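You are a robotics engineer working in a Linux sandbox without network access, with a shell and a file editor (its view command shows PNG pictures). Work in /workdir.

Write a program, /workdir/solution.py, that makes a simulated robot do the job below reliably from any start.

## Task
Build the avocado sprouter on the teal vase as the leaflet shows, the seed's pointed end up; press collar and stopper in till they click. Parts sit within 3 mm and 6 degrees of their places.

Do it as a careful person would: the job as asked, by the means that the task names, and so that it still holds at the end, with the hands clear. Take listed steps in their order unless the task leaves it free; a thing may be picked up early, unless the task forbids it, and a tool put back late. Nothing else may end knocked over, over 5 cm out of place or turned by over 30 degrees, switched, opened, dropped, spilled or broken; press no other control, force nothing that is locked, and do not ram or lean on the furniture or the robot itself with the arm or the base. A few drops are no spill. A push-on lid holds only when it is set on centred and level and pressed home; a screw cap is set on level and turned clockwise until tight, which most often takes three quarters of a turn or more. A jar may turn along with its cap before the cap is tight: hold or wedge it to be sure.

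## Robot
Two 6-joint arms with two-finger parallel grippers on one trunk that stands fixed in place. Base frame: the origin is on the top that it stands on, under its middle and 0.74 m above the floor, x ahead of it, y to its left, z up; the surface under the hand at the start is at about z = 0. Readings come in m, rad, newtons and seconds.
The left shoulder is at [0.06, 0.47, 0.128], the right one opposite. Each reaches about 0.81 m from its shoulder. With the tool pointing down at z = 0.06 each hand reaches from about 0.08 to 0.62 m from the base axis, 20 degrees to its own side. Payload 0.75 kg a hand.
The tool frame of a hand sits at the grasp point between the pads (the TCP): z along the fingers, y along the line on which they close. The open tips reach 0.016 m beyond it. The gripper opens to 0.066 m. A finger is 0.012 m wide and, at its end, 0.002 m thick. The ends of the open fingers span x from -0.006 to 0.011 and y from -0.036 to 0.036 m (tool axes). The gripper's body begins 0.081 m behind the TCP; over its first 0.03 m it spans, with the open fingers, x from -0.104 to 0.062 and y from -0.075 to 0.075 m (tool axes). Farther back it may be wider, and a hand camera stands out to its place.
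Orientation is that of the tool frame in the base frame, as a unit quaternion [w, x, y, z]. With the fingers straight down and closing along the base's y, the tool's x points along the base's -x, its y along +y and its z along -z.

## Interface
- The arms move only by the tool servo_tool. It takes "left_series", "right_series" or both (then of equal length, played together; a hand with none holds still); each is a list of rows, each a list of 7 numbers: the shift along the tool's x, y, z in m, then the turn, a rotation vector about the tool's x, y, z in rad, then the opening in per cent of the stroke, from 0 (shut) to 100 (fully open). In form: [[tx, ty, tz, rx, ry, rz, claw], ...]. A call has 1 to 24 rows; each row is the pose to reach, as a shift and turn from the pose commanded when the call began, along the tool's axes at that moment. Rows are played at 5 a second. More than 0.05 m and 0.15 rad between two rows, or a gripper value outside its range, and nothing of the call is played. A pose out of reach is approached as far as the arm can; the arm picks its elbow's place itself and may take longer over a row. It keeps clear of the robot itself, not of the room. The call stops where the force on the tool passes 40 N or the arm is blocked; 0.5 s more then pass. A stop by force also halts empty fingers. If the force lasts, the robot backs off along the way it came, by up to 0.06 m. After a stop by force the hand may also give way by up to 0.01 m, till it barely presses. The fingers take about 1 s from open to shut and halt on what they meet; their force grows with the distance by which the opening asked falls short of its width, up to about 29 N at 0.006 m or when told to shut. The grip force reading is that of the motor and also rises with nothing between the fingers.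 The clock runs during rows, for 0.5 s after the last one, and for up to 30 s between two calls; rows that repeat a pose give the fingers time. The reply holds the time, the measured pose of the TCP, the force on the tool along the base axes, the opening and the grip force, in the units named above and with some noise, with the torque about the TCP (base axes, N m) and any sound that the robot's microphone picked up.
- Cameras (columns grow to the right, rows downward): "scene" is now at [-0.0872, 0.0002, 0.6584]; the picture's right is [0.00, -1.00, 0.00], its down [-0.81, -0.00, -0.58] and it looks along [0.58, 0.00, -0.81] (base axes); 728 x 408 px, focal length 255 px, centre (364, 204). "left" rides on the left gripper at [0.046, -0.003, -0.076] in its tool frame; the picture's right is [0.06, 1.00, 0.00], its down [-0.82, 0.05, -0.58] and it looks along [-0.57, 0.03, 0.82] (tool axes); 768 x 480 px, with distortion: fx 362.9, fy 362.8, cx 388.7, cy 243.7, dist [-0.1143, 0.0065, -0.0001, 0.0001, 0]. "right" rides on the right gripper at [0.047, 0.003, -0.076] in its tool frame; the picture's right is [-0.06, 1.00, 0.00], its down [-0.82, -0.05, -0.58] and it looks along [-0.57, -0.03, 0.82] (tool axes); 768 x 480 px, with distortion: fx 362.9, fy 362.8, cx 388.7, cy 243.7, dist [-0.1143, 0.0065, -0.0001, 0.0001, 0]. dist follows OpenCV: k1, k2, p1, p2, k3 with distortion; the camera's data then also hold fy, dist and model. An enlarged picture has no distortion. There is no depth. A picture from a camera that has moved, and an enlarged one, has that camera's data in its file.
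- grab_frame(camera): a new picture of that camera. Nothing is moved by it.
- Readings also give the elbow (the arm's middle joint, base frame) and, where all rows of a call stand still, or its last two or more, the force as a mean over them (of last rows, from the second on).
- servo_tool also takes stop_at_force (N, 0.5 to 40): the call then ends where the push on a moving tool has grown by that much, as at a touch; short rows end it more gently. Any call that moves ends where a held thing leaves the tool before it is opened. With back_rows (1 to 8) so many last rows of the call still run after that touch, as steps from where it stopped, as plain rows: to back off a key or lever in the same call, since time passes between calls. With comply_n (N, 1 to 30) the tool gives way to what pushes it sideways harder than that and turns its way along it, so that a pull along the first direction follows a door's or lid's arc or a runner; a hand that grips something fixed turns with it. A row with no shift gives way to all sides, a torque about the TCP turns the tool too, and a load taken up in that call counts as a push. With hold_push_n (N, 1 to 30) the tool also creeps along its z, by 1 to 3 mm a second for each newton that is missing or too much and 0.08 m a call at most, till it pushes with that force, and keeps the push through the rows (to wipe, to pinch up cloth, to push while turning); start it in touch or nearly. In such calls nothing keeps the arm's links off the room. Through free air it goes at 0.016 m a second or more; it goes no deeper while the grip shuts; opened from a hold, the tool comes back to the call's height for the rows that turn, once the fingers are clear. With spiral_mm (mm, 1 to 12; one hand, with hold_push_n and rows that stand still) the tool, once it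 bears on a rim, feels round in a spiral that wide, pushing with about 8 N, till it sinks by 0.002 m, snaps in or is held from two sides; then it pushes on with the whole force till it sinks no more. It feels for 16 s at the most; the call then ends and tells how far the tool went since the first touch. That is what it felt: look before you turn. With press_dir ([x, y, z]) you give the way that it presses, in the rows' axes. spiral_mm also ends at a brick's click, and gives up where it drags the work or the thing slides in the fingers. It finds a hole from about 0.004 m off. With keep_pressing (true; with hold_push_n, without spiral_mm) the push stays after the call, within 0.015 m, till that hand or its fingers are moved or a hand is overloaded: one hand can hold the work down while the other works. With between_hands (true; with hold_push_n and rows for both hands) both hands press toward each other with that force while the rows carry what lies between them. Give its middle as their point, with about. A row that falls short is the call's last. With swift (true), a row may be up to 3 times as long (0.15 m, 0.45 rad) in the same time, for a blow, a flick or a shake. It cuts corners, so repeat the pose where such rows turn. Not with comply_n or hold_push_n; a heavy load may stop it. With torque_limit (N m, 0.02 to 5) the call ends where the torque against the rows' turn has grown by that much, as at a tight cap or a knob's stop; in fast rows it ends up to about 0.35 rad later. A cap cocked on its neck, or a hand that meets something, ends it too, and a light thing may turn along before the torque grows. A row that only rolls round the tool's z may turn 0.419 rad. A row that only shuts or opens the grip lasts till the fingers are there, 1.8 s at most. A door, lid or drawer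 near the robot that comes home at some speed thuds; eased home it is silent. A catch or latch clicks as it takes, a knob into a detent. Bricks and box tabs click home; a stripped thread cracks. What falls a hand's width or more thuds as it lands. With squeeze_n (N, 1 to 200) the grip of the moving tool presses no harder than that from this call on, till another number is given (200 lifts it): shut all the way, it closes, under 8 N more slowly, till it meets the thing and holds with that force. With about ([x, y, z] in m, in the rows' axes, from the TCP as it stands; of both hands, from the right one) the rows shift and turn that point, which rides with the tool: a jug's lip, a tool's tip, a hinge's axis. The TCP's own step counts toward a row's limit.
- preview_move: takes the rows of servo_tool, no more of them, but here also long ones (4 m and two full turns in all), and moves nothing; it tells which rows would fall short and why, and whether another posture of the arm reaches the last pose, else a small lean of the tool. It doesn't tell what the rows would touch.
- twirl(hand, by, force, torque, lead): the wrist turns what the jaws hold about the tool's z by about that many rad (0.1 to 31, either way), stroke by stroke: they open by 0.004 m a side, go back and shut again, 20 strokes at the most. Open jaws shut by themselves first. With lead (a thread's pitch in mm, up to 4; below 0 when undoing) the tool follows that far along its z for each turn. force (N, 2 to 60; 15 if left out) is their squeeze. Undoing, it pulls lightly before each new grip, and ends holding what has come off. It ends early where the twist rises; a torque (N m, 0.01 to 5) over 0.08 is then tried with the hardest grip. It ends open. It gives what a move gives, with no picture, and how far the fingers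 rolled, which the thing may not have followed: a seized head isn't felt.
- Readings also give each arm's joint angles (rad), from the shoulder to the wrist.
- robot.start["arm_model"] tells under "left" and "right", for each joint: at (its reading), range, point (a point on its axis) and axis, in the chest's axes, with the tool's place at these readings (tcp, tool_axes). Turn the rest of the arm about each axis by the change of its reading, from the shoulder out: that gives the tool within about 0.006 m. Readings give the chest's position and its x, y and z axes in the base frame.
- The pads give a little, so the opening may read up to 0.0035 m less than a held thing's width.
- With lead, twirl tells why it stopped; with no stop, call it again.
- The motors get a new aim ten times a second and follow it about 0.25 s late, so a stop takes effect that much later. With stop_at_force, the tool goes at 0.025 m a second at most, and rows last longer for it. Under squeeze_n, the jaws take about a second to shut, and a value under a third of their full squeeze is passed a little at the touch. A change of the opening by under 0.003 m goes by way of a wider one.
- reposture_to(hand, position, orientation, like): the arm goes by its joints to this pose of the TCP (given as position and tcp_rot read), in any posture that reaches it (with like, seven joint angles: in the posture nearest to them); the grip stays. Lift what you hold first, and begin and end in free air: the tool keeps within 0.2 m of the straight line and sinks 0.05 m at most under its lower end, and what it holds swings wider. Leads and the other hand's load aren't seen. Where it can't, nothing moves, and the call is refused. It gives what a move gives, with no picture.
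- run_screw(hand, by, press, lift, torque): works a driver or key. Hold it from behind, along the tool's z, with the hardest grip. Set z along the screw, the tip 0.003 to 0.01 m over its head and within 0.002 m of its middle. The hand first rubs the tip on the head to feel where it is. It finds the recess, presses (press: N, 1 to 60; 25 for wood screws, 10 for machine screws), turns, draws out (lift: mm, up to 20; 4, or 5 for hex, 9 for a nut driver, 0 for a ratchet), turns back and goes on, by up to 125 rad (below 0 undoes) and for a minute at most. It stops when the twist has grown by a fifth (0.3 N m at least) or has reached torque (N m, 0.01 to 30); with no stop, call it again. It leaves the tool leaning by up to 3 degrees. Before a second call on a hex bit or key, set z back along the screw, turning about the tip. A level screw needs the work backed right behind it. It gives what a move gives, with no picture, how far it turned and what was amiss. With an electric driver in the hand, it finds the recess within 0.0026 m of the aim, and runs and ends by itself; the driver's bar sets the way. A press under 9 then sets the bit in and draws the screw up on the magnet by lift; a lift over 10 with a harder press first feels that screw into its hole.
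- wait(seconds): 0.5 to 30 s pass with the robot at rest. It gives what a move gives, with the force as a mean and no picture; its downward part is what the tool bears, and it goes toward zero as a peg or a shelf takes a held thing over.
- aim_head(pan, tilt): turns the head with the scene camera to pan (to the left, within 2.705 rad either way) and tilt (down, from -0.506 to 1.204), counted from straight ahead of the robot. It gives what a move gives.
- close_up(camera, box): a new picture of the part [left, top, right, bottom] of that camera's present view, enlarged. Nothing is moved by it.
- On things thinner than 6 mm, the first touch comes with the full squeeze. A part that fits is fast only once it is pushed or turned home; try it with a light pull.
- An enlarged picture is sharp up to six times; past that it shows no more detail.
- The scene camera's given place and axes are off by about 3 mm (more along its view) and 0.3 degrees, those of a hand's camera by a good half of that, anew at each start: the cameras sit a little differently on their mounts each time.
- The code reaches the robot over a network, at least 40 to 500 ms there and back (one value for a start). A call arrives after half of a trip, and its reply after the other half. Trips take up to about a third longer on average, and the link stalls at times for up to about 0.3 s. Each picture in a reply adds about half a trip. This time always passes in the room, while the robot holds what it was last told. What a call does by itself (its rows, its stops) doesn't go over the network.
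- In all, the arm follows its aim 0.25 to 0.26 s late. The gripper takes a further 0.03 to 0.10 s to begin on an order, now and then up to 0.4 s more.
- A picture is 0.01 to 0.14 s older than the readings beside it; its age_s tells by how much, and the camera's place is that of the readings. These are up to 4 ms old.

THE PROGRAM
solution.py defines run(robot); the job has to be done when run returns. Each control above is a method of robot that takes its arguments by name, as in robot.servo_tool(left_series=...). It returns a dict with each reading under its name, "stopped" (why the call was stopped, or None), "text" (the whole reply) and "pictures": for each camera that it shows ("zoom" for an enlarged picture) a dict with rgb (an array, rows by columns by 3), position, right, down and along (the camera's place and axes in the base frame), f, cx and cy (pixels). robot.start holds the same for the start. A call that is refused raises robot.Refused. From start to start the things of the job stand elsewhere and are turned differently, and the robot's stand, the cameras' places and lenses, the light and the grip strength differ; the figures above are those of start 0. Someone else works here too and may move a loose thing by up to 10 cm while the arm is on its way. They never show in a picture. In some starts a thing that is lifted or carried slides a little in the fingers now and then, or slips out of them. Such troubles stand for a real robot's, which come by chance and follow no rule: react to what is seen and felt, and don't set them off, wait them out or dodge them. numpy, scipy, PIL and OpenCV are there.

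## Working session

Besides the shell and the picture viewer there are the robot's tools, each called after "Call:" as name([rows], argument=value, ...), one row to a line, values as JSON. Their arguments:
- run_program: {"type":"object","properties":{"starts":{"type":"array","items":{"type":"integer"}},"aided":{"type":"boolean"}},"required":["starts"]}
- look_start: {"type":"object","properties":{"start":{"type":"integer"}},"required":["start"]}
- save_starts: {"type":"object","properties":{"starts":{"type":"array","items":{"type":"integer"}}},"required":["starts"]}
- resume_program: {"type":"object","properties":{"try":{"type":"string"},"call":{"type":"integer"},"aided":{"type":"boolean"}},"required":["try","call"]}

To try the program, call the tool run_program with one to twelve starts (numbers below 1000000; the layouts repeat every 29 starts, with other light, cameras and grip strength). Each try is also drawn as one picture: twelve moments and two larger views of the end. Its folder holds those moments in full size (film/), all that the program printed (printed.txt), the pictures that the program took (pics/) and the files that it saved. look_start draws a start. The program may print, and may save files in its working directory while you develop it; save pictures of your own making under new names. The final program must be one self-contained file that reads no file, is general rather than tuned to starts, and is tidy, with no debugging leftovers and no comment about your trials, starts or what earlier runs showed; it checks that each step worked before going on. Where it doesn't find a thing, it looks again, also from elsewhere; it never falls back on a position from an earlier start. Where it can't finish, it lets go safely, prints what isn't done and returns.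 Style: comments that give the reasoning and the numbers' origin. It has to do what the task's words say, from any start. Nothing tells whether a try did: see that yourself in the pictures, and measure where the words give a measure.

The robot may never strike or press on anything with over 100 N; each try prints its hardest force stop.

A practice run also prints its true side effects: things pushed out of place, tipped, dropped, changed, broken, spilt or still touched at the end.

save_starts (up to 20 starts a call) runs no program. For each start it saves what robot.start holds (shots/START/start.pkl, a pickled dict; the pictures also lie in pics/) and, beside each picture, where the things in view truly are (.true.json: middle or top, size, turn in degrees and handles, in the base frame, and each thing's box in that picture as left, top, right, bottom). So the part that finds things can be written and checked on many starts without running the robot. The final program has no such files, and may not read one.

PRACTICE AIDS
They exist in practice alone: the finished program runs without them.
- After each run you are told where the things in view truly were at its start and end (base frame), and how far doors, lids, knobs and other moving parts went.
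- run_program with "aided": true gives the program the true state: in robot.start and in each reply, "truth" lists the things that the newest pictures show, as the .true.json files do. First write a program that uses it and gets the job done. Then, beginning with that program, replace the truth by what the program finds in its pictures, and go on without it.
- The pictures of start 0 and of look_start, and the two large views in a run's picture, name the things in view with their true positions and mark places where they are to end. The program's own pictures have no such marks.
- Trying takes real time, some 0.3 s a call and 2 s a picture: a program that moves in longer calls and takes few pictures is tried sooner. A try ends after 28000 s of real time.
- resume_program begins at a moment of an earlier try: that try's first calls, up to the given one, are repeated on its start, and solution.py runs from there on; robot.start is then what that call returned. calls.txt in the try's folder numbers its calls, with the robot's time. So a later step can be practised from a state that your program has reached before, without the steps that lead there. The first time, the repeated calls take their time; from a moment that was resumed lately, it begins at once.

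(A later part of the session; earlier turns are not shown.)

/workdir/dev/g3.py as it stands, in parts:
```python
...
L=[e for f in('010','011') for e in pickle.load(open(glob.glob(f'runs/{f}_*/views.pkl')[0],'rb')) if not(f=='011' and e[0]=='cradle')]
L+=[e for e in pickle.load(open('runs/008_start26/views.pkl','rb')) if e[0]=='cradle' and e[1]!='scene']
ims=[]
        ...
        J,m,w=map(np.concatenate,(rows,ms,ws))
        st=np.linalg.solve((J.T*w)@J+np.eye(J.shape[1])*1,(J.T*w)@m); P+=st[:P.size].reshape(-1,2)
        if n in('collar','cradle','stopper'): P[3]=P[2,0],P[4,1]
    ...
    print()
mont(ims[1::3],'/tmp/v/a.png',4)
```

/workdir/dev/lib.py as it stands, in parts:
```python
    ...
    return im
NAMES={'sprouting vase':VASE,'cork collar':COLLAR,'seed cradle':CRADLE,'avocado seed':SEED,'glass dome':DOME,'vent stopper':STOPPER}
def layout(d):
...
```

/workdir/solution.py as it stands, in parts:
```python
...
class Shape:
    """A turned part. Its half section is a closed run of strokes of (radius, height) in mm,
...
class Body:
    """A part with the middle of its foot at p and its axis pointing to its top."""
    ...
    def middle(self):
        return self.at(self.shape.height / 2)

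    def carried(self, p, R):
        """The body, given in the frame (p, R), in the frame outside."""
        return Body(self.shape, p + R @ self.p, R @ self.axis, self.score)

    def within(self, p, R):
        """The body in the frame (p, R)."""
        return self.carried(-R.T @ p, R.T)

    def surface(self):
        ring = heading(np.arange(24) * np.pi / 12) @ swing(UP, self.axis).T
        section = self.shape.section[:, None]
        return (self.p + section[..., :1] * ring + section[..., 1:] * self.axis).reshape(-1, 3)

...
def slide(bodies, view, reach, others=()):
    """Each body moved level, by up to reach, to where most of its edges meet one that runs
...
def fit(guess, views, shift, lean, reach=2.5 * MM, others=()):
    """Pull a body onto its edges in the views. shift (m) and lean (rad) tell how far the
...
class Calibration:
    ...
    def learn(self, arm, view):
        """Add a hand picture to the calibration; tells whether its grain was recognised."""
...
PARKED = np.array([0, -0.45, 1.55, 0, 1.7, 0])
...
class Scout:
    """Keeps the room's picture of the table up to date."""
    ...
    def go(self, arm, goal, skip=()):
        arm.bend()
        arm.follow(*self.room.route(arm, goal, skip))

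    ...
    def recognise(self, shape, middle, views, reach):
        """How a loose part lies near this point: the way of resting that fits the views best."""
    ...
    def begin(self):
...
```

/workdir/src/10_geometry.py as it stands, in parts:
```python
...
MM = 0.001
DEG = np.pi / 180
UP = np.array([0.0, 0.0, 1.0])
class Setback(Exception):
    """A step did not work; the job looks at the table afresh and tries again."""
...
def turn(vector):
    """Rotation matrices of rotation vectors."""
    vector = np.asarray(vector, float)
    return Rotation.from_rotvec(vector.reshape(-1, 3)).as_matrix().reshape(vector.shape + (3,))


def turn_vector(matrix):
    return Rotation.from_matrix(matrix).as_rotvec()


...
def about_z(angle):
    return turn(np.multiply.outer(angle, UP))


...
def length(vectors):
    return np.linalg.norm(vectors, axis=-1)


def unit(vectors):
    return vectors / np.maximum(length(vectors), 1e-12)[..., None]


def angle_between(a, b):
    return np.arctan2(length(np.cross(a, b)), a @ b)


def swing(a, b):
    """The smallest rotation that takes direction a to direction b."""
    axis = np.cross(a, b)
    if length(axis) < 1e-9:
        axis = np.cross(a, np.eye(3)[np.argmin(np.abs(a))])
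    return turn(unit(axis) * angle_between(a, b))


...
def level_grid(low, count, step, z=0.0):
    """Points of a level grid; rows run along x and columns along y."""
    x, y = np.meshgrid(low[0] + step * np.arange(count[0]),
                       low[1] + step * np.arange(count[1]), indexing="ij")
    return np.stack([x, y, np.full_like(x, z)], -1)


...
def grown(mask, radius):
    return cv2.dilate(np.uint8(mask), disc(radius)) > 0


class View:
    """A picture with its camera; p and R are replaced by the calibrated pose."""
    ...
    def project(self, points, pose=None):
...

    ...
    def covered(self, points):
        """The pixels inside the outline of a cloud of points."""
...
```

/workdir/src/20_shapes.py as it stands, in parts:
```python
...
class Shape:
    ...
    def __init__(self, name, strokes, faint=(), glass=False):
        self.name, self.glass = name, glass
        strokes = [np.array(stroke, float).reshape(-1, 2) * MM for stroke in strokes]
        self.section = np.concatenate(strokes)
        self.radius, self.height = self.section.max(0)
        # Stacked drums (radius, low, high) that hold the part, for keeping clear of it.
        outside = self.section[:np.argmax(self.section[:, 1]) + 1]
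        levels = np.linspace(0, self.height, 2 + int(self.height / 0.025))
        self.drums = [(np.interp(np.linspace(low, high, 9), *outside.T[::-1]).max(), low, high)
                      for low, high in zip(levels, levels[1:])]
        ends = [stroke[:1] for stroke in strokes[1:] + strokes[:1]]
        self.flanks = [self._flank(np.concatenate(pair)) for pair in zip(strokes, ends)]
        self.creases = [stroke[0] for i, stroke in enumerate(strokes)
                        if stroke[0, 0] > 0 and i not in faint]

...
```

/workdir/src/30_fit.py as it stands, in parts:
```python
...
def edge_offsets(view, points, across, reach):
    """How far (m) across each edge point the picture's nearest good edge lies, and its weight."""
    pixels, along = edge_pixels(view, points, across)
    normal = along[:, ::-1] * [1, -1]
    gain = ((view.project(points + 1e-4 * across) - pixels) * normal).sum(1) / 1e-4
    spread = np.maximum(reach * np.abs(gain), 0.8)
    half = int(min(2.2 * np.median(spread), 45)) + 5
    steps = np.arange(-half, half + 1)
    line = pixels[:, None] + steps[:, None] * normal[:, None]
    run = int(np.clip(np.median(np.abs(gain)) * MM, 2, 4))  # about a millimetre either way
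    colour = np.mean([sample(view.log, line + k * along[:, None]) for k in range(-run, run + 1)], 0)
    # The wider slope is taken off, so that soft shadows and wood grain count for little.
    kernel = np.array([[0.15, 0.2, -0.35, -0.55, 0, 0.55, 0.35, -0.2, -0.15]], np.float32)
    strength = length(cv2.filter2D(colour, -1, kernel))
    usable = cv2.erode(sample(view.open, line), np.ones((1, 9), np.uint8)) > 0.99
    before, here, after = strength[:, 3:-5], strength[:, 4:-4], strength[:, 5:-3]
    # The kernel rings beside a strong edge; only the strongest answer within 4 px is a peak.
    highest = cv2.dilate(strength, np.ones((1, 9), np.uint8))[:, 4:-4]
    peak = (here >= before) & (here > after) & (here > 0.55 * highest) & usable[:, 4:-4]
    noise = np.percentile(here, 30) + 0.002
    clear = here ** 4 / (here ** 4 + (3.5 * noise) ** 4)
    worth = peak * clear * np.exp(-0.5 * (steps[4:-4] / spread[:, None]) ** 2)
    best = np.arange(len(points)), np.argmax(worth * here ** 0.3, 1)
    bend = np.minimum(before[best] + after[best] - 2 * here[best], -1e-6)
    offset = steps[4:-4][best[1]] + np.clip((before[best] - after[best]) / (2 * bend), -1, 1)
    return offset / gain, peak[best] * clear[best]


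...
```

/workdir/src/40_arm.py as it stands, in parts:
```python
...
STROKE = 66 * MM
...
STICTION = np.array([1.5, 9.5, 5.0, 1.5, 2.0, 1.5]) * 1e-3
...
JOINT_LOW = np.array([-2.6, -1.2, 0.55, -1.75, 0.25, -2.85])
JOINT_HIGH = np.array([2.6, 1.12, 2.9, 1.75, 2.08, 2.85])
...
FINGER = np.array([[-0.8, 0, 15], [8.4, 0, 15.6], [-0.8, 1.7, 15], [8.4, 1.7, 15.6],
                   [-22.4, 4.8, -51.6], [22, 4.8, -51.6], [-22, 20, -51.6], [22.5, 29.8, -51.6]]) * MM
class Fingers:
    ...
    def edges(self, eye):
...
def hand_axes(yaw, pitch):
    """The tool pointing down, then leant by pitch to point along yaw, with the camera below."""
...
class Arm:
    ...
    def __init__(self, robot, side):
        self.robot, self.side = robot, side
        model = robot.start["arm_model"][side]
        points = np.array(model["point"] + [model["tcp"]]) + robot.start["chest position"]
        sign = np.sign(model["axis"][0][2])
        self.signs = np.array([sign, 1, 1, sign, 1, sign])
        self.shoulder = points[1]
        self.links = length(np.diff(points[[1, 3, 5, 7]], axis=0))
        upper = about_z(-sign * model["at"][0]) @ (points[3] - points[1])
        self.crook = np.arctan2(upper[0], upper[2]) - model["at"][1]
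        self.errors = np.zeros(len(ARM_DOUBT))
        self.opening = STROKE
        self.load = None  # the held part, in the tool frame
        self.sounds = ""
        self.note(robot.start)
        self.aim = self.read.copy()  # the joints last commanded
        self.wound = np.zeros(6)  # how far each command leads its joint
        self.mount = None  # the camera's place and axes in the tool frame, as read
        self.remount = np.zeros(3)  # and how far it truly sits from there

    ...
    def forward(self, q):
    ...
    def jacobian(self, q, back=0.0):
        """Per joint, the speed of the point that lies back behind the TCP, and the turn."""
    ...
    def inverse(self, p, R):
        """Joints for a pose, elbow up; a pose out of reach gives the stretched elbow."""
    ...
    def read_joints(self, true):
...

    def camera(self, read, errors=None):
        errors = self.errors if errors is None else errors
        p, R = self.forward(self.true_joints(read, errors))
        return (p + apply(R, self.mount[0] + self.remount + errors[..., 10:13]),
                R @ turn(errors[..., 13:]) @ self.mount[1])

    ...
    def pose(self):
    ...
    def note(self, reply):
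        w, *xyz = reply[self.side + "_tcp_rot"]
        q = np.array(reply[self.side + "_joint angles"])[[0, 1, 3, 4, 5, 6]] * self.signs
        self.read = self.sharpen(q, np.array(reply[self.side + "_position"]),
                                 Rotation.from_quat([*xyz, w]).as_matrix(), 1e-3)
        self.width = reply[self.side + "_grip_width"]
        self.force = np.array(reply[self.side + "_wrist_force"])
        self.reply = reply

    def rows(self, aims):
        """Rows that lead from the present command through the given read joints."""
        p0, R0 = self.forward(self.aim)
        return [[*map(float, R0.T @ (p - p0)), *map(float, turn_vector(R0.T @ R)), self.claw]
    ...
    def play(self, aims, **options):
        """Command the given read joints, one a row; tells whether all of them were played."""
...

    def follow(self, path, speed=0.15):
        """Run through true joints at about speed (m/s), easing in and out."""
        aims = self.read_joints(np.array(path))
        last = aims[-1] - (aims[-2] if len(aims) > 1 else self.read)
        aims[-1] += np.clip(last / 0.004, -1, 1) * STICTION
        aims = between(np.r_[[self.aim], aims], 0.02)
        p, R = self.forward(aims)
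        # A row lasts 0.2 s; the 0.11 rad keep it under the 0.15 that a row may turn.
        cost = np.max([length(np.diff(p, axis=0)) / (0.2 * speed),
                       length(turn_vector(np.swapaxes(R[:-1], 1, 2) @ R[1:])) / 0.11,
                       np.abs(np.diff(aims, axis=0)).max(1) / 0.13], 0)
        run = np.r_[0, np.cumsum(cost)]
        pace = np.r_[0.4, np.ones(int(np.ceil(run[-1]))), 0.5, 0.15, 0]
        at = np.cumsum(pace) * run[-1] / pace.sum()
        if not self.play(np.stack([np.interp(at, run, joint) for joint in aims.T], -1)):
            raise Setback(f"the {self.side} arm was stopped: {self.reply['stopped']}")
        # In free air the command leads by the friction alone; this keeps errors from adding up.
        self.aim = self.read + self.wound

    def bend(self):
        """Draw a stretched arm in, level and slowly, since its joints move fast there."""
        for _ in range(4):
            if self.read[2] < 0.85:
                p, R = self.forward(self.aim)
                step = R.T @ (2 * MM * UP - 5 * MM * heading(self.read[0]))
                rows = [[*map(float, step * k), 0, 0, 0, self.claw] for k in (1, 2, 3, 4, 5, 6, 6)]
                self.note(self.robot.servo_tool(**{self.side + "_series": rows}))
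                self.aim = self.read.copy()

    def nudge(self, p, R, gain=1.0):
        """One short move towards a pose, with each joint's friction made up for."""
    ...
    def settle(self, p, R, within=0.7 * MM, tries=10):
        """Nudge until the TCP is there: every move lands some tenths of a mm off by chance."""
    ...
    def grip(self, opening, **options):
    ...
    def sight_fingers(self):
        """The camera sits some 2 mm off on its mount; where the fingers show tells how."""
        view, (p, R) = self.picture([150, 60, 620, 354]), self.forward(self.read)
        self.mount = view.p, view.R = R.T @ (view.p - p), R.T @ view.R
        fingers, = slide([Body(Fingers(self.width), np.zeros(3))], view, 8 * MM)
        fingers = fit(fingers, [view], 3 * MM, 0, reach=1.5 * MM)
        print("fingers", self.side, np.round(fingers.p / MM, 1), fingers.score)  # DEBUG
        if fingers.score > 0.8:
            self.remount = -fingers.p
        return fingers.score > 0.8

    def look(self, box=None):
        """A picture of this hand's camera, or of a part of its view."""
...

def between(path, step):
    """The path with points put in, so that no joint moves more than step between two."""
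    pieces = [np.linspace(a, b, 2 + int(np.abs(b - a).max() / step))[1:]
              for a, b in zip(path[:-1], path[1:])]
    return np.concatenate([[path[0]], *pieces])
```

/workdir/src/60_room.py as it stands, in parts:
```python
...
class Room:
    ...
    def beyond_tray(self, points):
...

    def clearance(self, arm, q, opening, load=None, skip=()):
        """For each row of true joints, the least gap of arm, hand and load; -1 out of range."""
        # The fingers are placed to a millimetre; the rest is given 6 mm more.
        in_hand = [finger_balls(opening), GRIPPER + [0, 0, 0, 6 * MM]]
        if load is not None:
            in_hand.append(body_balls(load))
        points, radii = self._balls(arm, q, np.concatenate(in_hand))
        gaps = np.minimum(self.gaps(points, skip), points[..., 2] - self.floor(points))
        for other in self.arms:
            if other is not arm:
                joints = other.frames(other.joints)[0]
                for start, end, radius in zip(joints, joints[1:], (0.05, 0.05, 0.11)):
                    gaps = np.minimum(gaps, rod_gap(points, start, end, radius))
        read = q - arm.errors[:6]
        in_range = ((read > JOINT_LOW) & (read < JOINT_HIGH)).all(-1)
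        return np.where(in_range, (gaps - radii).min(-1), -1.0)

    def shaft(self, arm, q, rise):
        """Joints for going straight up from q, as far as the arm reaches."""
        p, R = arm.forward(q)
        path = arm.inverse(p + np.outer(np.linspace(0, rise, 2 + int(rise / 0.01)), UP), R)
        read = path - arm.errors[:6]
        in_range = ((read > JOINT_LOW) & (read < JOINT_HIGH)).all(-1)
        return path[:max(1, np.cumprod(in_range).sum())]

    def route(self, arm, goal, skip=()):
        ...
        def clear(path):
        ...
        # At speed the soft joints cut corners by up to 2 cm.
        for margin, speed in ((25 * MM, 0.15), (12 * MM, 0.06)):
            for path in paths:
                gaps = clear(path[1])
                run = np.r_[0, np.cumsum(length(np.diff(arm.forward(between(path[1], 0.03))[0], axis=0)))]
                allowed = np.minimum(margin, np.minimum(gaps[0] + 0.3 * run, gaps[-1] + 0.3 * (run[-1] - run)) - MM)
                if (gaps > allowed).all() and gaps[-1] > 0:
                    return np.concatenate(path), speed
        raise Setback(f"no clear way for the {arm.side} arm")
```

View /tmp/v/a.png

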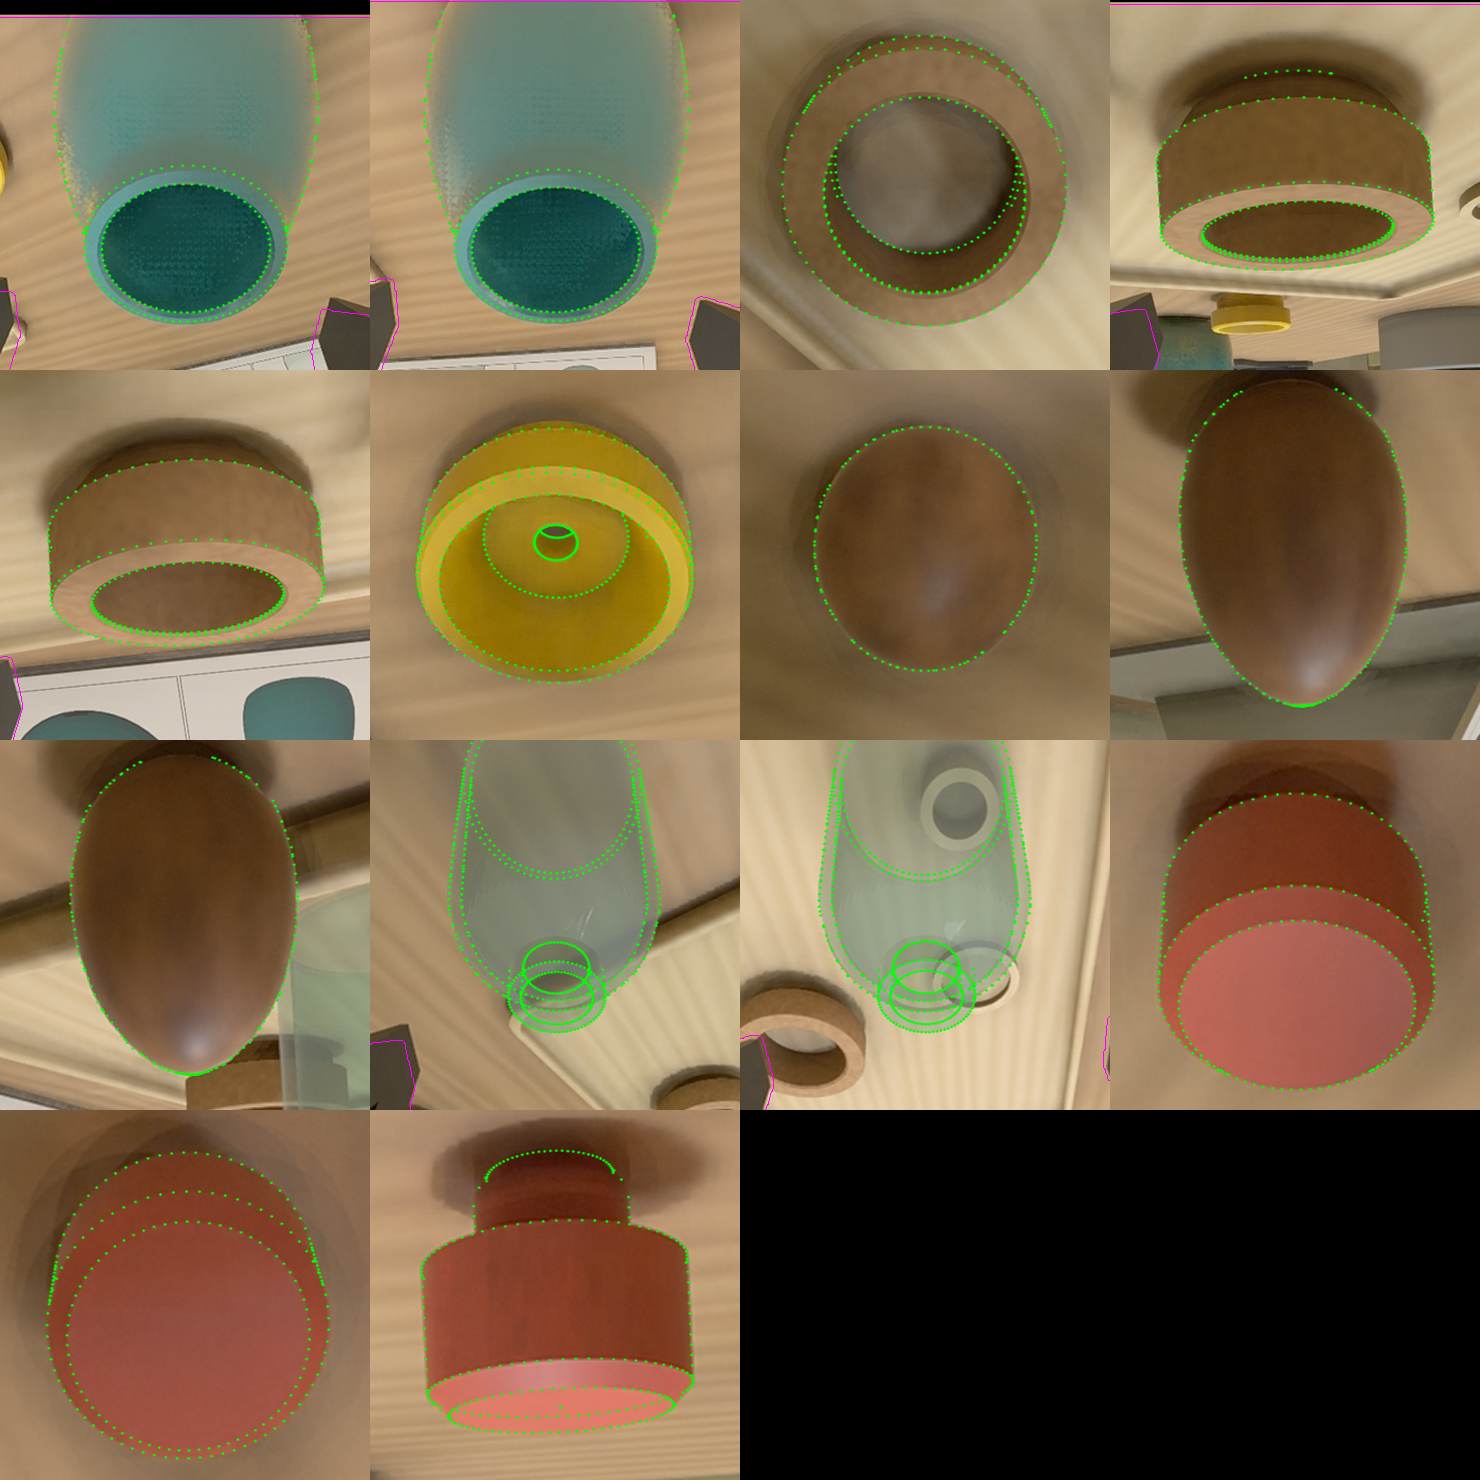

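```bash
cd /workdir && python3 - <<'E'
s=open('src/30_fit.py').read()
s=s.replace("half = int(min(2.2 * np.median(spread), 45)) + 5","half = int(np.clip(2.2 * np.median(spread), 14, 45)) + 5")
open('src/30_fit.py','w').write(s)
s=open('src/20_shapes.py').read()
s=s.replace('''        self.creases =''','''        # Inner walls have an outline only in glass.
        self.flanks = [flank for flank in self.flanks if glass or flank[1][:, 0].max() > 0]
        self.creases =''')
open('src/20_shapes.py','w').write(s)
s=open('dev/g3.py').read()
a=s.index("G=dict("); b=s.index("def mk")
s=s[:a]+'''G=dict(
vase=dict(p=[(0,0,1,0,0),(38,0,1,1,0),(44,10,0,1,0),(47,22,0,1,0),(47.5,38,0,1,0),(45.9,56,0,1,0),(41,76,0,1,0),(34.2,94,0,1,0),(30,104,0,1,1),(29.5,112,1,1,0),(25,110.5,1,1,1),(25,104,1,0,0),(0,104,1,0,0)],faint=(1,4)),
collar=dict(p=[(20.7,0,1,1,0),(22,0,1,1,0),(24.5,2.5,1,1,1),(24.5,8,1,0,0),(29,8,1,1,1),(29,22,1,1,0),(21.8,22,1,1,0),(20.7,21,1,1,1)],faint=(3,)),
cradle=dict(p=[(4,0,1,1,0),(18,0,1,1,0),(19.5,1.5,1,1,0),(19.5,9,1,0,0),(23.5,9,1,1,1),(23.5,18,1,1,1),(22.5,19,1,1,0),(19.6,19,1,1,0),(13,6,1,1,1),(4,6,1,1,1)],faint=(2,3)),
seed=dict(p=[(0,0,1,0,0),(7,0,1,1,0),(10.6,2.5,0,1,0),(14.6,7,0,1,0),(16.5,13,0,1,0),(17,19,0,1,0),(16.1,26,0,1,0),(13.6,33,0,1,0),(9.4,39,0,1,0),(5,42.7,0,0,1),(2,43.8,0,0,1),(0,44,1,0,1)],faint=(1,)),
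dome=dict(p=[(24.8,0,1,1,0),(27.3,0,1,1,0),(27.3,52,0,1,0),(26.8,55,0,1,0),(24,63,0,1,0),(18,70,0,1,0),(11,75,1,1,1),(11,83,1,1,0),(8.2,83,1,1,0),(8.2,73,1,1,1),(16,68,0,1,0),(21.3,62,0,1,0),(24,54,0,1,0),(24.5,51,0,1,0)],faint=(2,),glass=True),
stopper=dict(p=[(0,0,1,0,0),(6,0,1,1,0),(7.6,2,1,1,0),(7.6,9,1,0,0),(13,9,1,1,1),(13,21,1,1,1),(11,23,1,1,0),(0,23,1,0,0)],faint=(2,3)))
'''+s[b:]
s=s.replace('''        st=np.linalg.solve((J.T*w)@J+np.eye(J.shape[1])*1,(J.T*w)@m)''','''        H=(J.T*w)@J+np.eye(J.shape[1]); g=(J.T*w)@m; Q=np.array([b.p for b in B])/MM
        same=length(Q[:,None]-Q)<20; C=np.eye(len(B))-same/same.sum(1,keepdims=True)
        for ax in range(3):
            ix=P.size+np.arange(len(B))*3+ax; M=C if ax<2 else np.eye(len(B)); e=M@Q[:,ax]-(np.array(Z)/MM if ax==2 else 0)
            H[np.ix_(ix,ix)]+=8*M.T@M; g[ix]-=8*M.T@e
        st=np.linalg.solve(H,g)''').replace("L+=[e for e in pickle","#").replace("ims[1::3]","ims[2::3]")
open('dev/g3.py','w').write(s)
E
python3 dev/g3.py vase collar cradle seed dome stopper
```

```text
vase [(0.0, 0.0), (38.0, 0.0), (44.0, 10.0), (47.6, 22.0), (47.4, 38.0), (45.5, 56.0), (40.9, 76.0), (33.3, 94.0), (30.1, 103.5), (29.5, 112.0), (24.9, 110.3), (25.0, 104.0), (0.0, 104.0)]
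    [208.03  75.94   0.13] 0.84    [208.32  76.62  -0.06] 0.81    [208.5   76.25   0.21] 0.64    [208.34  76.55  -0.36] 0.71    [304.62  85.5    0.15] 0.88    [304.32  86.08  -0.12] 0.81    [304.12  85.94  -0.26] 0.72    [304.31  85.93  -0.24] 0.76
collar [(20.7, 0.0), (22.4, 0.0), (24.3, 2.0), (24.3, 8.3), (29.0, 8.3), (28.7, 22.0), (20.8, 22.0), (20.5, 21.2)]
    [ 256.8  -222.24    5.13] 0.85    [ 256.62 -222.5     5.08] 0.93    [ 256.74 -222.45    5.24] 0.76    [ 256.18 -222.62    5.19] 0.85    [ 359.89 -153.55    5.06] 0.91    [ 359.74 -154.04    4.87] 0.91    [ 359.75 -153.9     4.93] 0.75    [ 359.64 -153.91    5.03] 0.89
cradle [(4.0, 0.0), (17.4, 0.0), (19.5, 1.5), (19.5, 8.8), (23.6, 8.8), (23.6, 17.9), (22.8, 19.0), (19.6, 19.0), (13.0, 6.1), (3.9, 6.0)]
    [186.53 -33.21   0.12] 0.9    [186.75 -32.44  -0.03] 0.89
seed [(0.0, 0.0), (7.5, 0.0), (11.9, 2.5), (15.0, 7.0), (16.4, 13.0), (17.0, 19.0), (16.0, 26.0), (13.8, 33.0), (9.8, 39.0), (5.0, 43.0), (2.0, 44.0), (0.0, 44.5)]
    [ 415.61 -293.74    0.05] 0.93    [ 415.63 -293.84   -0.01] 1.0    [ 415.45 -293.77   -0.11] 0.98    [ 415.12 -293.53    0.1 ] 0.98    [ 307.91 -306.57    0.04] 0.91    [ 308.01 -306.66    0.01] 0.93    [ 307.7  -306.54   -0.1 ] 0.87    [ 307.86 -306.56    0.05] 0.83
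dome [(24.8, 0.0), (27.3, 0.0), (27.6, 52.0), (26.9, 55.0), (24.1, 63.0), (17.8, 70.0), (11.0, 74.9), (11.2, 83.0), (8.2, 83.0), (7.9, 73.3), (15.6, 68.0), (21.4, 62.0), (23.5, 54.0), (24.1, 51.0)]
    [ 244.   -400.11    0.09] 0.58    [ 243.71 -400.36    0.15] 0.63    [ 243.89 -400.48    0.43] 0.56    [ 243.06 -400.68    0.52] 0.61    [ 289.88 -240.76    5.08] 0.69    [ 289.93 -241.13    4.82] 0.67    [ 289.61 -240.95    4.91] 0.73
stopper [(0.0, 0.0), (5.8, 0.0), (7.4, 2.0), (7.4, 9.1), (12.9, 9.1), (13.0, 21.1), (11.0, 23.0), (0.0, 23.0)]
    [ 101.29 -180.12    0.11] 0.86    [ 100.94 -180.31    0.13] 0.96    [ 101.4  -180.33    0.62] 0.92    [ 100.57 -180.47    0.4 ] 0.82    [ 170.52 -129.23    0.02] 0.82    [ 170.6  -129.31    0.06] 0.97    [ 170.68 -129.69   -0.25] 0.9    [ 170.52 -129.31    0.31] 0.85
```

```bash
cd /workdir && cat > src/22_sections.py <<'E'


# The kit's half sections, measured in calibrated pictures from several sides.
VASE = Shape("vase", [(0, 0), [(38, 0), (44, 10), (47.2, 22), (47.5, 38), (45.5, 56), (40.9, 76),
                               (33.5, 94), (30.1, 103.5)],
                      (29.5, 112), (24.9, 110.3), (24.9, 100), (0, 100)], faint=(1, 4))
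COLLAR = Shape("collar", [(20.6, 0), (22.4, 0), (24.3, 2), (24.3, 8.3), (28.9, 8.3), (28.8, 22),
                          (21.6, 22), (20.6, 21.2)], faint=(3, 6))
CRADLE = Shape("cradle", [(4, 0), (17.6, 0), (19.8, 2), (19.8, 8.8), (23.6, 8.8), (23.6, 17.9),
                          (22.8, 19), (19.6, 19), (13, 6), (4, 6)], faint=(2, 3))
SEED = Shape("seed", [(0, 0), [(7.5, 0), (11.8, 2.5), (14.9, 7), (16.5, 13), (17, 19), (16.1, 26),
                               (13.8, 33), (9.8, 39), (5, 43), (2, 44.1)], (0, 44.4)], faint=(1,))
DOME = Shape("dome", [(24.4, 0), [(27.5, 0), (27.5, 51), (26.9, 55), (24.1, 63), (17.8, 70)],
                      (11.1, 75), (11.1, 83), (8.1, 83),
                      [(8.1, 73.3), (15.6, 68), (21.4, 62), (23.7, 54), (24.3, 50)]],
             faint=(2,), glass=True)
STOPPER = Shape("stopper", [(0, 0), (5.8, 0), (7.4, 2), (7.4, 9.1), (13, 9.1), (13, 21.1), (11, 23),
                            (0, 23)], faint=(2, 3))
PARTS = (COLLAR, CRADLE, SEED, DOME, STOPPER)  # in the leaflet's order
CLICKING = (COLLAR, STOPPER)
# What centres each part, and how high its foot then stands over that thing's foot.
SEATS = {COLLAR: (VASE, 103.5 * MM), CRADLE: (COLLAR, 13.2 * MM), SEED: (CRADLE, 6 * MM),
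         DOME: (CRADLE, 8.8 * MM), STOPPER: (DOME, 73.9 * MM)}
# How far down each part the fingertips reach: 2 mm short of the rim that it sinks into,
# and on the dome to the straight wall just above its centre of mass.
TIP_HEIGHTS = {COLLAR: 11 * MM, CRADLE: 10.8 * MM, SEED: 15.2 * MM, DOME: 39 * MM,
               STOPPER: 11.3 * MM}
E
python3 - <<'E'
s=open('/workdir/src/40_arm.py').read()
a=s.index("    def follow("); b=s.index("            raise Setback",a)
s=s[:a]+'''    def follow(self, path, speed=0.15):
        """Run through true joints at about speed (m/s), easing in and out."""
        path = between(np.r_[[self.read], self.read_joints(np.array(path))], 0.02)
        p, R = self.forward(path)
        # A row lasts 0.2 s; the 0.11 rad keep it under the 0.15 that a row may turn.
        cost = np.max([length(np.diff(p, axis=0)) / (0.2 * speed),
                       length(turn_vector(np.swapaxes(R[:-1], 1, 2) @ R[1:])) / 0.11,
                       np.abs(np.diff(path, axis=0)).max(1) / 0.13], 0)
        run = np.r_[0, np.cumsum(cost)]
        pace = np.r_[0.4, np.ones(int(np.ceil(run[-1]))), 0.55, 0.25, 0.08, 0]
        at = np.cumsum(pace) * run[-1] / pace.sum()
        stations = np.stack([np.interp(at, run, joint) for joint in path.T], -1)
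        aims, lead = [], self.wound
        for station, step in zip(stations, np.diff(stations, axis=0, prepend=[self.read])):
            lead = np.clip(lead + step / 0.002 * STICTION, -STICTION, STICTION)
            aims.append(station + lead)
        if not self.play(aims):
'''+s[b:]
s=s.replace('''    def bend(self):''','''    def glide(self, p, R, speed=0.04):
        """A straight move of the TCP."""
        now_p, now_R = self.pose
        shares = np.linspace(0, 1, 3 + int(length(p - now_p) / 0.01))[1:]
        self.follow(self.inverse(now_p + np.outer(shares, p - now_p),
                                 turn(np.outer(shares, turn_vector(R @ now_R.T))) @ now_R), speed)

    def bend(self):''')
s=s.replace('''        self.reply = reply
''','''        self.reply = reply
        for key in reply:  # DEBUG
            if key not in self.robot.start and key != "truth":  # DEBUG
                print("KEY", key, reply[key])  # DEBUG
''')
open('/workdir/src/40_arm.py','w').write(s)
s=open('/workdir/src/60_room.py').read()
s=s.replace('''    def clearance(self, arm, q, opening, load=None, skip=()):
        """For each row of true joints, the least gap of arm, hand and load; -1 out of range."""
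''','''    def ball_gaps(self, arm, q, opening, load=None, skip=()):
        """For each row of true joints, the gaps all over arm, hand and load."""
''')
s=s.replace('''        read = q - arm.errors[:6]
        in_range = ((read > JOINT_LOW) & (read < JOINT_HIGH)).all(-1)
        return np.where(in_range, (gaps - radii).min(-1), -1.0)
''','''        return gaps - radii

    def clearance(self, arm, q, opening, load=None, skip=()):
        """The least of those gaps; -1 where a joint is out of range."""
        return np.where(arm.leeway(q) > 0, self.ball_gaps(arm, q, opening, load, skip).min(-1), -1)
''')
s=s.replace('''        read = path - arm.errors[:6]
        in_range = ((read > JOINT_LOW) & (read < JOINT_HIGH)).all(-1)
        return path[:max(1, np.cumprod(in_range).sum())]''','''        return path[:max(1, np.cumprod(arm.leeway(path) > 0).sum())]''')
open('/workdir/src/60_room.py','w').write(s)
s=open('/workdir/src/40_arm.py').read()
s=s.replace('''    def camera(self, read''','''    def leeway(self, true):
        """How far (rad) the nearest joint is from the end of its range."""
        read = true - self.errors[:6]
        return np.minimum(read - JOINT_LOW, JOINT_HIGH - read).min(-1)

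    def camera(self, read''')
s=s.replace('''        self.mount = view.p, view.R = R.T''','''        self.mount = view.p, view.R = R.T''')
s=s.replace('''

def between(''','''
    def look_at(self, *bodies):
        """An enlarged picture of these bodies."""
        points = np.concatenate([body.surface() for body in bodies])
        pixels, size = self.lens.project(points, self.camera(self.read)), self.lens.size
        low = np.clip(pixels.min(0) - 35, 0, size - 100)
        high = np.clip(pixels.max(0) + 35, low + 100, size)
        return self.look([int(v) for v in (*low, *high)])


def between(''')
s=s.replace('''        self.mount = None ''','''        self.lens = View(robot.start["pictures"][side])
        self.mount = None ''')
open('/workdir/src/40_arm.py','w').write(s)
E
cat > src/85_plan.py <<'E'


# ------------------------------------------------------------------ choosing grips

PAD = np.array([3.8, 0, 12]) * MM  # where the pads bear, in the tool frame
YAWS = np.arange(24) * np.pi / 12
PITCHES = np.arange(-50, 56, 7.5) * DEG
BEST_PITCH = 10 * DEG  # the camera sees down on the work, and a little under the held part

Move = namedtuple("Move", "cost arm R target")


def jaws_for(shape):
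    return min(STROKE, 2 * shape.radius + 16 * MM)


def held(shape, axis):
    """The part between the pads, with this axis in the tool frame."""
    height = TIP_HEIGHTS[shape] + ((PAD - FINGER[:2]) @ axis).max()
    return Body(shape, PAD - axis * height, axis)


def grip_place(body, R):
    """Where the TCP goes to take the body with the tool's axes R."""
    return body.p - R @ held(body.shape, R.T @ body.axis).p


def standoff(shape):
    """How far back along the fingers the hand is clear of a part."""
    return max(35 * MM, shape.height - TIP_HEIGHTS[shape] + 12 * MM)


def lift_over(room, target):
    """How high over its target a part's foot is clear of all that it goes into or over."""
    tops = [body.at(body.shape.height)[2] for body in room.bodies.values()
            if body.shape is not target.shape and length((body.p - target.p)[:2]) < 15 * MM]
    return max(tops, default=target.p[2]) - target.p[2]


def strain(room, arm, p, R, shape, away):
    """What each hand pose costs, together with the pose that lies away from it."""
    cost = 0
    for place in (p, p + away):
        q = arm.inverse(place, R)
        gaps, leeway = room.ball_gaps(arm, q, jaws_for(shape), skip=[shape]), arm.leeway(q)
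        crowding = (np.maximum(1 - gaps / (15 * MM), 0) ** 2).sum(-1)
        cost = cost + np.where((gaps.min(-1) > MM) & (leeway > 0.05),
                               0.1 * crowding + 0.05 / np.maximum(leeway, 0.05)
                               + 0.2 * q[..., 3] ** 2 + 0.04 * q[..., 5] ** 2, np.inf)
    return cost


def best_setting(room, arm, load, target):
    """Cost and tool axes of the best way to set a held part at the target."""
    R = hand_axes(0.0, 0.0)
    R = swing(R @ load.axis, target.axis if target.axis[2] > 0.5
              else unit(R @ load.axis * [1, 1, 0])) @ R
    pitch = np.arctan2(R[0, 2], -R[2, 2])
    R = about_z(YAWS) @ R
    costs = strain(room, arm, target.middle - R @ load.middle, R, load.shape,
                   UP * (lift_over(room, target) + 20 * MM))
    return costs.min() + 2 * (pitch - BEST_PITCH) ** 2, R[np.argmin(costs)]


def grips(room, arm, body):
    """Cost and tool axes of the best grip for each way that the part can sit in the hand."""
    bearing = np.arctan2(body.axis[1], body.axis[0])
    # The fingers close across the part's axis, which on a lying part fixes the yaw.
    choices = [YAWS] if abs(body.axis[2]) > 0.7 else np.array([[bearing], [bearing + np.pi]])
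    for yaws in choices:
        for pitch in PITCHES:
            R = hand_axes(yaws, pitch)
            places = np.array([grip_place(body, axes) for axes in R])
            costs = strain(room, arm, places, R, body.shape, -R[..., 2] * standoff(body.shape))
            if np.isfinite(costs.min()):
                yield costs.min(), R[np.argmin(costs)]


def free_spots(room, body):
    """A few clear places on the table that both hands reach, the roomiest first."""
    spots = level_grid([0.1, -0.2], (16, 18), 0.02).reshape(-1, 3)
    spots = spots[room.beyond_tray(spots) > body.shape.radius + 15 * MM]
    # The gripper is some 4 cm wider at the height of the vase than a part is at its foot.
    space = np.minimum(room.gaps(spots + 0.02 * UP, [body.shape]),
                       room.gaps(spots + 0.1 * UP, [body.shape]) - 0.04)
    reach = np.max([length((spots - arm.shoulder)[:, :2]) for arm in room.arms], 0)
    worth = np.where(space > body.shape.radius + 8 * MM, np.minimum(space, 0.08) - 0.5 * reach, -9)
    for _ in range(4):
        if worth.max() > -9:
            spot = spots[np.argmax(worth)]
            worth[length(spots - spot) < 0.07] = -9
            yield spot


def plan_move(room, body, seat):
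    """The best next move of a loose part: to its seat or, where no grip serves for that, to a
    spot on the table from which one does, righting the part on the way."""
    shape, moves = body.shape, [Move(np.inf, None, None, None)]

    def weigh(options, target, extra):
        return [Move(cost + extra + best_setting(room, arm, load, target)[0], arm, R, target)
                for cost, arm, R, load in options]

    def options_for(part):
        return [(cost, arm, R, held(shape, R.T @ part.axis))
                for arm in room.arms for cost, R in grips(room, arm, part)]

    def best(choices):
        return min(choices + moves[:1], key=lambda move: move.cost)

    options = options_for(body)
    moves += weigh(options, seat, 0)
    print("  direct", round(best(moves).cost, 2))  # DEBUG
    if best(moves).cost > 4.5:  # two easy moves cost about that much together
        for spot in free_spots(room, body):
            stand = Body(shape, spot)
            moves += weigh(options, stand, best(weigh(options_for(stand), seat, 0)).cost)
            if body.axis[2] < -0.7:
                # No grip gives half a turn, so a part on its head is first laid on its side.
                side = Body(shape, spot + [-shape.height / 2, 0, shape.radius], [1, 0, 0])
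                moves += weigh(options, side, 10)
    move = best(moves)
    if not np.isfinite(move.cost):
        raise Setback(f"no grip for the {shape.name} where it lies")
    return move
E
sed -i '1s/^/from collections import namedtuple\n\n/' src/10_geometry.py
cat > src/90_job.py <<'E'


# ------------------------------------------------------------------ the job

# N m per rad by which each joint's command leads it.
STIFFNESS = np.array([43.0, 45.0, 170.0, 12.0, 37.0, 12.0])


class Job:
    def __init__(self, robot):
        self.scout = Scout(robot)
        self.room, self.arms = self.scout.room, self.scout.arms

    def seat(self, shape):
        support, height = SEATS[shape]
        support = self.room.bodies[support]
        return Body(shape, support.at(height), support.axis)

    def pick(self, arm, body, R):
        shape, scout = body.shape, self.scout
        back = -R[:, 2] * standoff(shape)
        scout.go(arm, arm.inverse(grip_place(body, R) + back, R))
        scout.calibration.learn(arm, arm.look())
        view = arm.look_at(body)
        found = scout.recognise(shape, body.middle, [view], 12 * MM)
        show(view, [found], "standoff")  # DEBUG
        if found.score < 0.45:
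            raise Setback(f"the {shape.name} is no longer where it was")
        body = self.room.bodies[shape] = found
        p = grip_place(body, R)
        arm.opening = jaws_for(shape)
        arm.glide(p + 0.6 * back, R)
        arm.settle(p + 0.6 * back, R, 1.5 * MM)
        arm.glide(p, R, 0.025)
        print("  arrive", np.round((arm.pose[0] - p) / MM, 1))  # DEBUG
        arm.settle(p, R)
        arm.grip(0.0)
        print("  width", arm.width, arm.reply[arm.side + "_gripper_force"])  # DEBUG
        if not -5 * MM < arm.width - 2 * shape.radius < 2 * MM:
            raise Setback(f"the fingers did not close on the {shape.name}")
        arm.load = self.room.bodies.pop(shape).within(*arm.pose)
        arm.glide(arm.pose[0] + 20 * MM * UP, R)
        self.sight_load(arm, arm.look_at(arm.load.carried(*arm.pose)))

    def sight_load(self, arm, view):
        """Measure how the held part now sits in the fingers."""
        p, R = arm.pose
        shape = arm.load.shape
        if arm.width < 2 * shape.radius - 8 * MM:
            arm.load = None
            raise Setback(f"the {shape.name} slipped out of the fingers")
        # It can slide along the pads and swing about the line between them.
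        body = fit(arm.load.carried(p, R), [view], R * [2 * MM, 0.7 * MM, 2 * MM],
                   R * [2 * DEG, 6 * DEG, 2 * DEG])
        show(view, [body], "load")  # DEBUG
        load = body.within(p, R)
        print("  load", np.round((load.middle - arm.load.middle) / MM, 1), np.round(np.cross(arm.load.axis, load.axis) / DEG, 1), round(body.score, 2), truth(arm, body))  # DEBUG
        arm.load = load

    def sight_seat(self, shape, views, reach):
        bodies, support = self.room.bodies, SEATS[shape][0]
        others = [body for body in bodies.values() if body.shape is not support
                  and length((body.p - bodies[support].p)[:2]) < 0.02]
        guess = slide([bodies[support]], views[-1], reach, others)[0] if reach else bodies[support]
        found = fit(guess, views, np.array([2, 2, 1]) * MM, 0.3 * DEG, 2 * MM if reach else MM, others)
        show(views[-1], [found], "seat")  # DEBUG
        print("  seat", support.name, np.round((found.p - bodies[support].p) / MM, 1), np.round(found.p / MM, 1), round(found.score, 2))  # DEBUG
        if found.score < 0.4:
            raise Setback(f"the {support.name} is no longer where it was")
        for body in others:
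            body.p += found.p - bodies[support].p
        bodies[support] = found

    def aim_for(self, arm, target, R):
        """The hand's pose, near the axes R, that brings the held part to the target."""
        R = swing(R @ arm.load.axis, target.axis) @ R
        return target.p - R @ arm.load.p, R

    def look_past_load(self, arm, target):
        body = arm.load.carried(*arm.pose)
        view = arm.look_at(body, Body(COLLAR, target.p))
        self.sight_load(arm, view)
        if not body.shape.glass:
            view.open[grown(view.covered(arm.load.carried(*arm.pose).surface()), 2)] = 0
        return view

    def put(self, arm, target, on_stack):
        shape = target.shape
        cost, R = best_setting(self.room, arm, arm.load, target)
        p, R = self.aim_for(arm, target, R)
        rise = lift_over(self.room, target)
        for aside in (0.035, 0.02, 0.0) if on_stack else (0.0,):
            q = arm.inverse(p + UP * (rise + 20 * MM) - R[:, 0] * [1, 1, 0] * aside, R)
            if self.room.clearance(arm, q, arm.width, arm.load) > 8 * MM:
                break
        self.scout.go(arm, q)
        views = [self.look_past_load(arm, target)]
        depth = 0.0
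        if on_stack:
            self.sight_seat(shape, views, 12 * MM)
            target = self.seat(shape)
            depth = SEATS[shape][0].height - SEATS[shape][1]
            p, R = self.aim_for(arm, target, R)
            arm.glide(p + UP * (rise + 8 * MM), R)
            arm.settle(p + UP * (rise + 8 * MM), R, 1.5 * MM)
        p, R = self.aim_for(arm, target, R)
        arm.glide(p + UP * (depth + 4 * MM), R, 0.025)
        views.append(self.look_past_load(arm, target))
        if on_stack:
            self.sight_seat(shape, views, 0)
            target = self.seat(shape)
        p, R = self.aim_for(arm, target, R)
        arm.settle(p + UP * (depth + 2 * MM), R, 0.6 * MM)
        short = self.lower(arm, p, R)
        if on_stack and shape in CLICKING:
            self.press(arm)
        arm.aim, arm.wound = arm.aim, arm.wound
        arm.play([arm.read] * 3)
        body = arm.load.carried(*arm.pose)
        arm.grip(jaws_for(shape))
        arm.load = None
        arm.glide(arm.pose[0] - R[:, 2] * standoff(shape), R, 0.03)
        view = arm.look_at(body)
        others = [b for b in self.room.bodies.values() if length((b.p - body.p)[:2]) < 0.02]
        body = self.room.bodies[shape] = fit(target, [view], 2 * MM, 3 * DEG, others=others)
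        show(view, [body], "set")  # DEBUG
        print("  set", np.round((body.p - target.p) / MM, 1), np.round(body.axis[:2] / DEG, 1), round(body.score, 2), truth(arm, body))  # DEBUG
        self.room.bodies[shape] = Body(shape, np.r_[body.middle[:2], target.p[2]])
        arm.opening = STROKE

    def lower(self, arm, p, R):
        """Down to p in small steps; gives how far above it the hand came to rest."""
        stalled = 0
        while stalled < 3:
            before = arm.pose[0][2]
            arm.nudge(np.r_[p[:2], max(before - 2.5 * MM, p[2] - 2 * MM)], R, 0.8)
            print("   lower", np.round((arm.pose[0] - p) / MM, 1), arm.force)  # DEBUG
            stalled = stalled + 1 if before - arm.pose[0][2] < 0.4 * MM else 0
        return arm.pose[0][2] - p[2]

    def press(self, arm):
        start, p = arm.read, arm.pose[0]
        lead = -arm.jacobian(arm.joints, -PAD[2])[:, 2] / STIFFNESS
        for force in range(2, 26, 2):
            arm.play([start + lead * force] * 2)
            print("   press", force, np.round((arm.pose[0] - p) / MM, 1), arm.force, np.round((arm.read - start) * 1e3))  # DEBUG
            if "click" in arm.reply["text"] or length((arm.pose[0] - p)[:2]) > 4 * MM:
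                break

    def build(self):
        self.scout.begin()
        for shape in PARTS:
            while True:
                seat, body = self.seat(shape), self.room.bodies[shape]
                move = plan_move(self.room, body, seat)
                print(shape.name, move.arm.side, round(move.cost, 2), "pitch", round(np.arcsin(move.R[2, 0]) / -DEG), np.round(move.target.p, 3), "call", CALLS[0])  # DEBUG
                self.pick(move.arm, body, move.R)
                self.put(move.arm, move.target, move.target is seat)
                self.scout.go(move.arm, PARKED)
                if move.target is seat:
                    break


def run(robot):
    robot = Spy(robot)  # DEBUG
    Job(robot).build()
E
cat > dev/tail.py <<'E'


CALLS=[0]; TRUTH={}
TN={'vase':'sprouting vase','collar':'cork collar','cradle':'seed cradle','seed':'avocado seed','dome':'glass dome','stopper':'vent stopper'}
np.set_printoptions(suppress=True,linewidth=200)
class Spy:
    def __init__(self,r): self.r=r; self.start=r.start; self.Refused=r.Refused
    def __getattr__(self,n):
        def f(**k):
            CALLS[0]+=1; out=getattr(self.r,n)(**k); TRUTH.clear()
            for t in out.get('truth',[]) or []: TRUTH[t['name']]=t
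            return out
        return f
def truth(arm,b):
    t=TRUTH.get(TN[b.shape.name])
    return '' if t is None else f"| true {t['centre']} tilt {t['tilt']} mine {np.round(b.middle/MM,1)} {angle_between(b.axis,UP)/DEG:.1f}"
def show(v,bodies,tag):
    im=(255*(v.rgb[...,::-1]/255.)**.7).astype(np.uint8).copy()
    im[cv2.Canny(np.uint8(v.open*255),50,100)>0]=(255,0,255)
    for b in bodies:
        for u in v.project(b.edges(v)[0]): cv2.circle(im,tuple(int(x) for x in u*16),18,(0,255,0),-1,cv2.LINE_AA,4)
    cv2.imwrite(f'dbg_{CALLS[0]:03d}_{tag}.jpg',im)
E
cat > mk.sh <<'E'
#!/bin/sh
cd /workdir; cat src/*.py dev/tail.py > solution.py; python3 -m py_compile solution.py
E
chmod +x mk.sh; ./mk.sh
```

```text
(no output)
```

Call:
run_program(starts=[31], aided=true)

```text
start 31: the program crashed; ended at 95 s after 43 calls; force stops 0; side effects: none; picture: runs/012_start31/film.png
truly, at the start (base frame, m): sprouting vase middle [0.204, 0.077, 0.056], turned 73.0 degrees; seed cradle middle [0.184, -0.033, 0.01], turned -63.0 degrees; avocado seed middle [0.417, -0.289, 0.022], turned 138.0 degrees; glass dome middle [0.246, -0.398, 0.042], turned 156.0 degrees; cork collar middle [0.257, -0.22, 0.016], turned 124.0 degrees; vent stopper middle [0.101, -0.18, 0.012], turned -116.0 degrees; sprouter leaflet middle [0.504, 0.031, 0.133], turned -93.0 degrees; sprouter parts tray middle [0.222, -0.22, 0.007], turned -90.0 degrees
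truly, at the end (base frame, m): sprouting vase middle [0.204, 0.077, 0.056], turned 73.0 degrees; seed cradle middle [0.184, -0.033, 0.01], turned -63.0 degrees; avocado seed middle [0.417, -0.289, 0.022], turned 138.0 degrees; glass dome middle [0.246, -0.398, 0.042], turned 156.0 degrees; cork collar middle [0.185, -0.171, 0.016], turned 119.0 degrees; vent stopper middle [0.101, -0.18, 0.012], turned -116.0 degrees; sprouter parts tray middle [0.222, -0.22, 0.007], turned -90.0 degrees; sprouter leaflet middle [0.504, 0.031, 0.133], turned -93.0 degrees
.31, 0.33, 0.36, 0.3]
  spot collar 0.38
    collar [0.9, 0.39, 0.23, 0.29, 0.35]
fingers left [ 1.8 -0.1 -1.2] 0.9999963045120239
KEY left joints allow a turn about the tool's z of [2.967, -2.967]
learn left 0.94 28 moved [-5.1 -8.2 -7. ] [-3.58 -0.54 -3.71] rms 0.14
KEY left joints allow a turn about the tool's z of [2.094, -3.84]
learn left 0.96 37 moved [5.7 1.7 2. ] [ 0.55 -0.12  0.12] rms 0.22
KEY left joints allow a turn about the tool's z of [3.84, -2.094]
learn left 0.94 34 moved [2.6 0.2 0.9] [-0.04 -0.2  -0.1 ] rms 0.23
KEY left joints allow a turn about the tool's z of [2.967, -2.967]
learn left 0.94 24 moved [ 0.8  0.6 -0.9] [-0.01 -0.07 -0.06] rms 0.24
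KEY left joints allow a turn about the tool's z of [2.967, -2.967]
KEY left joints allow a turn about the tool's z of [2.967, -2.967]
fingers right [1.2 2.1 1.3] 0.9913659691810608
KEY right joints allow a turn about the tool's z of [2.967, -2.967]
learn right 0.89 21 moved [12.6 -2.4  0.1] [-0.72  0.39  0.15] rms 0.27
KEY right joints allow a turn about the tool's z of [2.094, -3.84]
learn right 0.95 31 moved [-10.2   4.    1.2] [-1.48 -0.07 -0.  ] rms 0.44
KEY right joints allow a turn about the tool's z of [3.84, -2.094]
learn right 0.96 30 moved [ 1.2 -0.6  1.6] [ 0.06 -0.17  0.05] rms 0.43
KEY right joints allow a turn about the tool's z of [2.967, -2.967]
learn right 0.93 16 moved [-0.4 -0.1 -0.2] [ 0.01  0.   -0.05] rms 0.42
KEY right joints allow a turn about the tool's z of [2.967, -2.967]
KEY left_mean force [0.54, 0.2, 0.36]
KEY right_mean force [3.74, 0.55, 4.0]
KEY right joints allow a turn about the tool's z of [2.967, -2.967]
  direct 1.19
collar right 1.19 pitch 18 [0.209 0.076 0.103] call 40
KEY right joints allow a turn about the tool's z of [3.316, -2.793]
learn right 0.93 18 moved [-0.5  0.  -0.2] [ 0.1   0.   -0.11] rms 0.42
    collar [0.03, 0.08, 0.13, 0.08, 0.03]
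Traceback (most recent call last):
  File "solution.py", line 1600, in run
    Job(robot).build()
    ~~~~~~~~~~~~~~~~^^
  File "solution.py", line 1591, in build
    self.pick(move.arm, body, move.R)
    ~~~~~~~~~^^^^^^^^^^^^^^^^^^^^^^^^
  File "solution.py", line 1462, in pick
    raise Setback(f"the {shape.name} is no longer where it was")
<run_path>.Setback: the collar is no longer where it was
```

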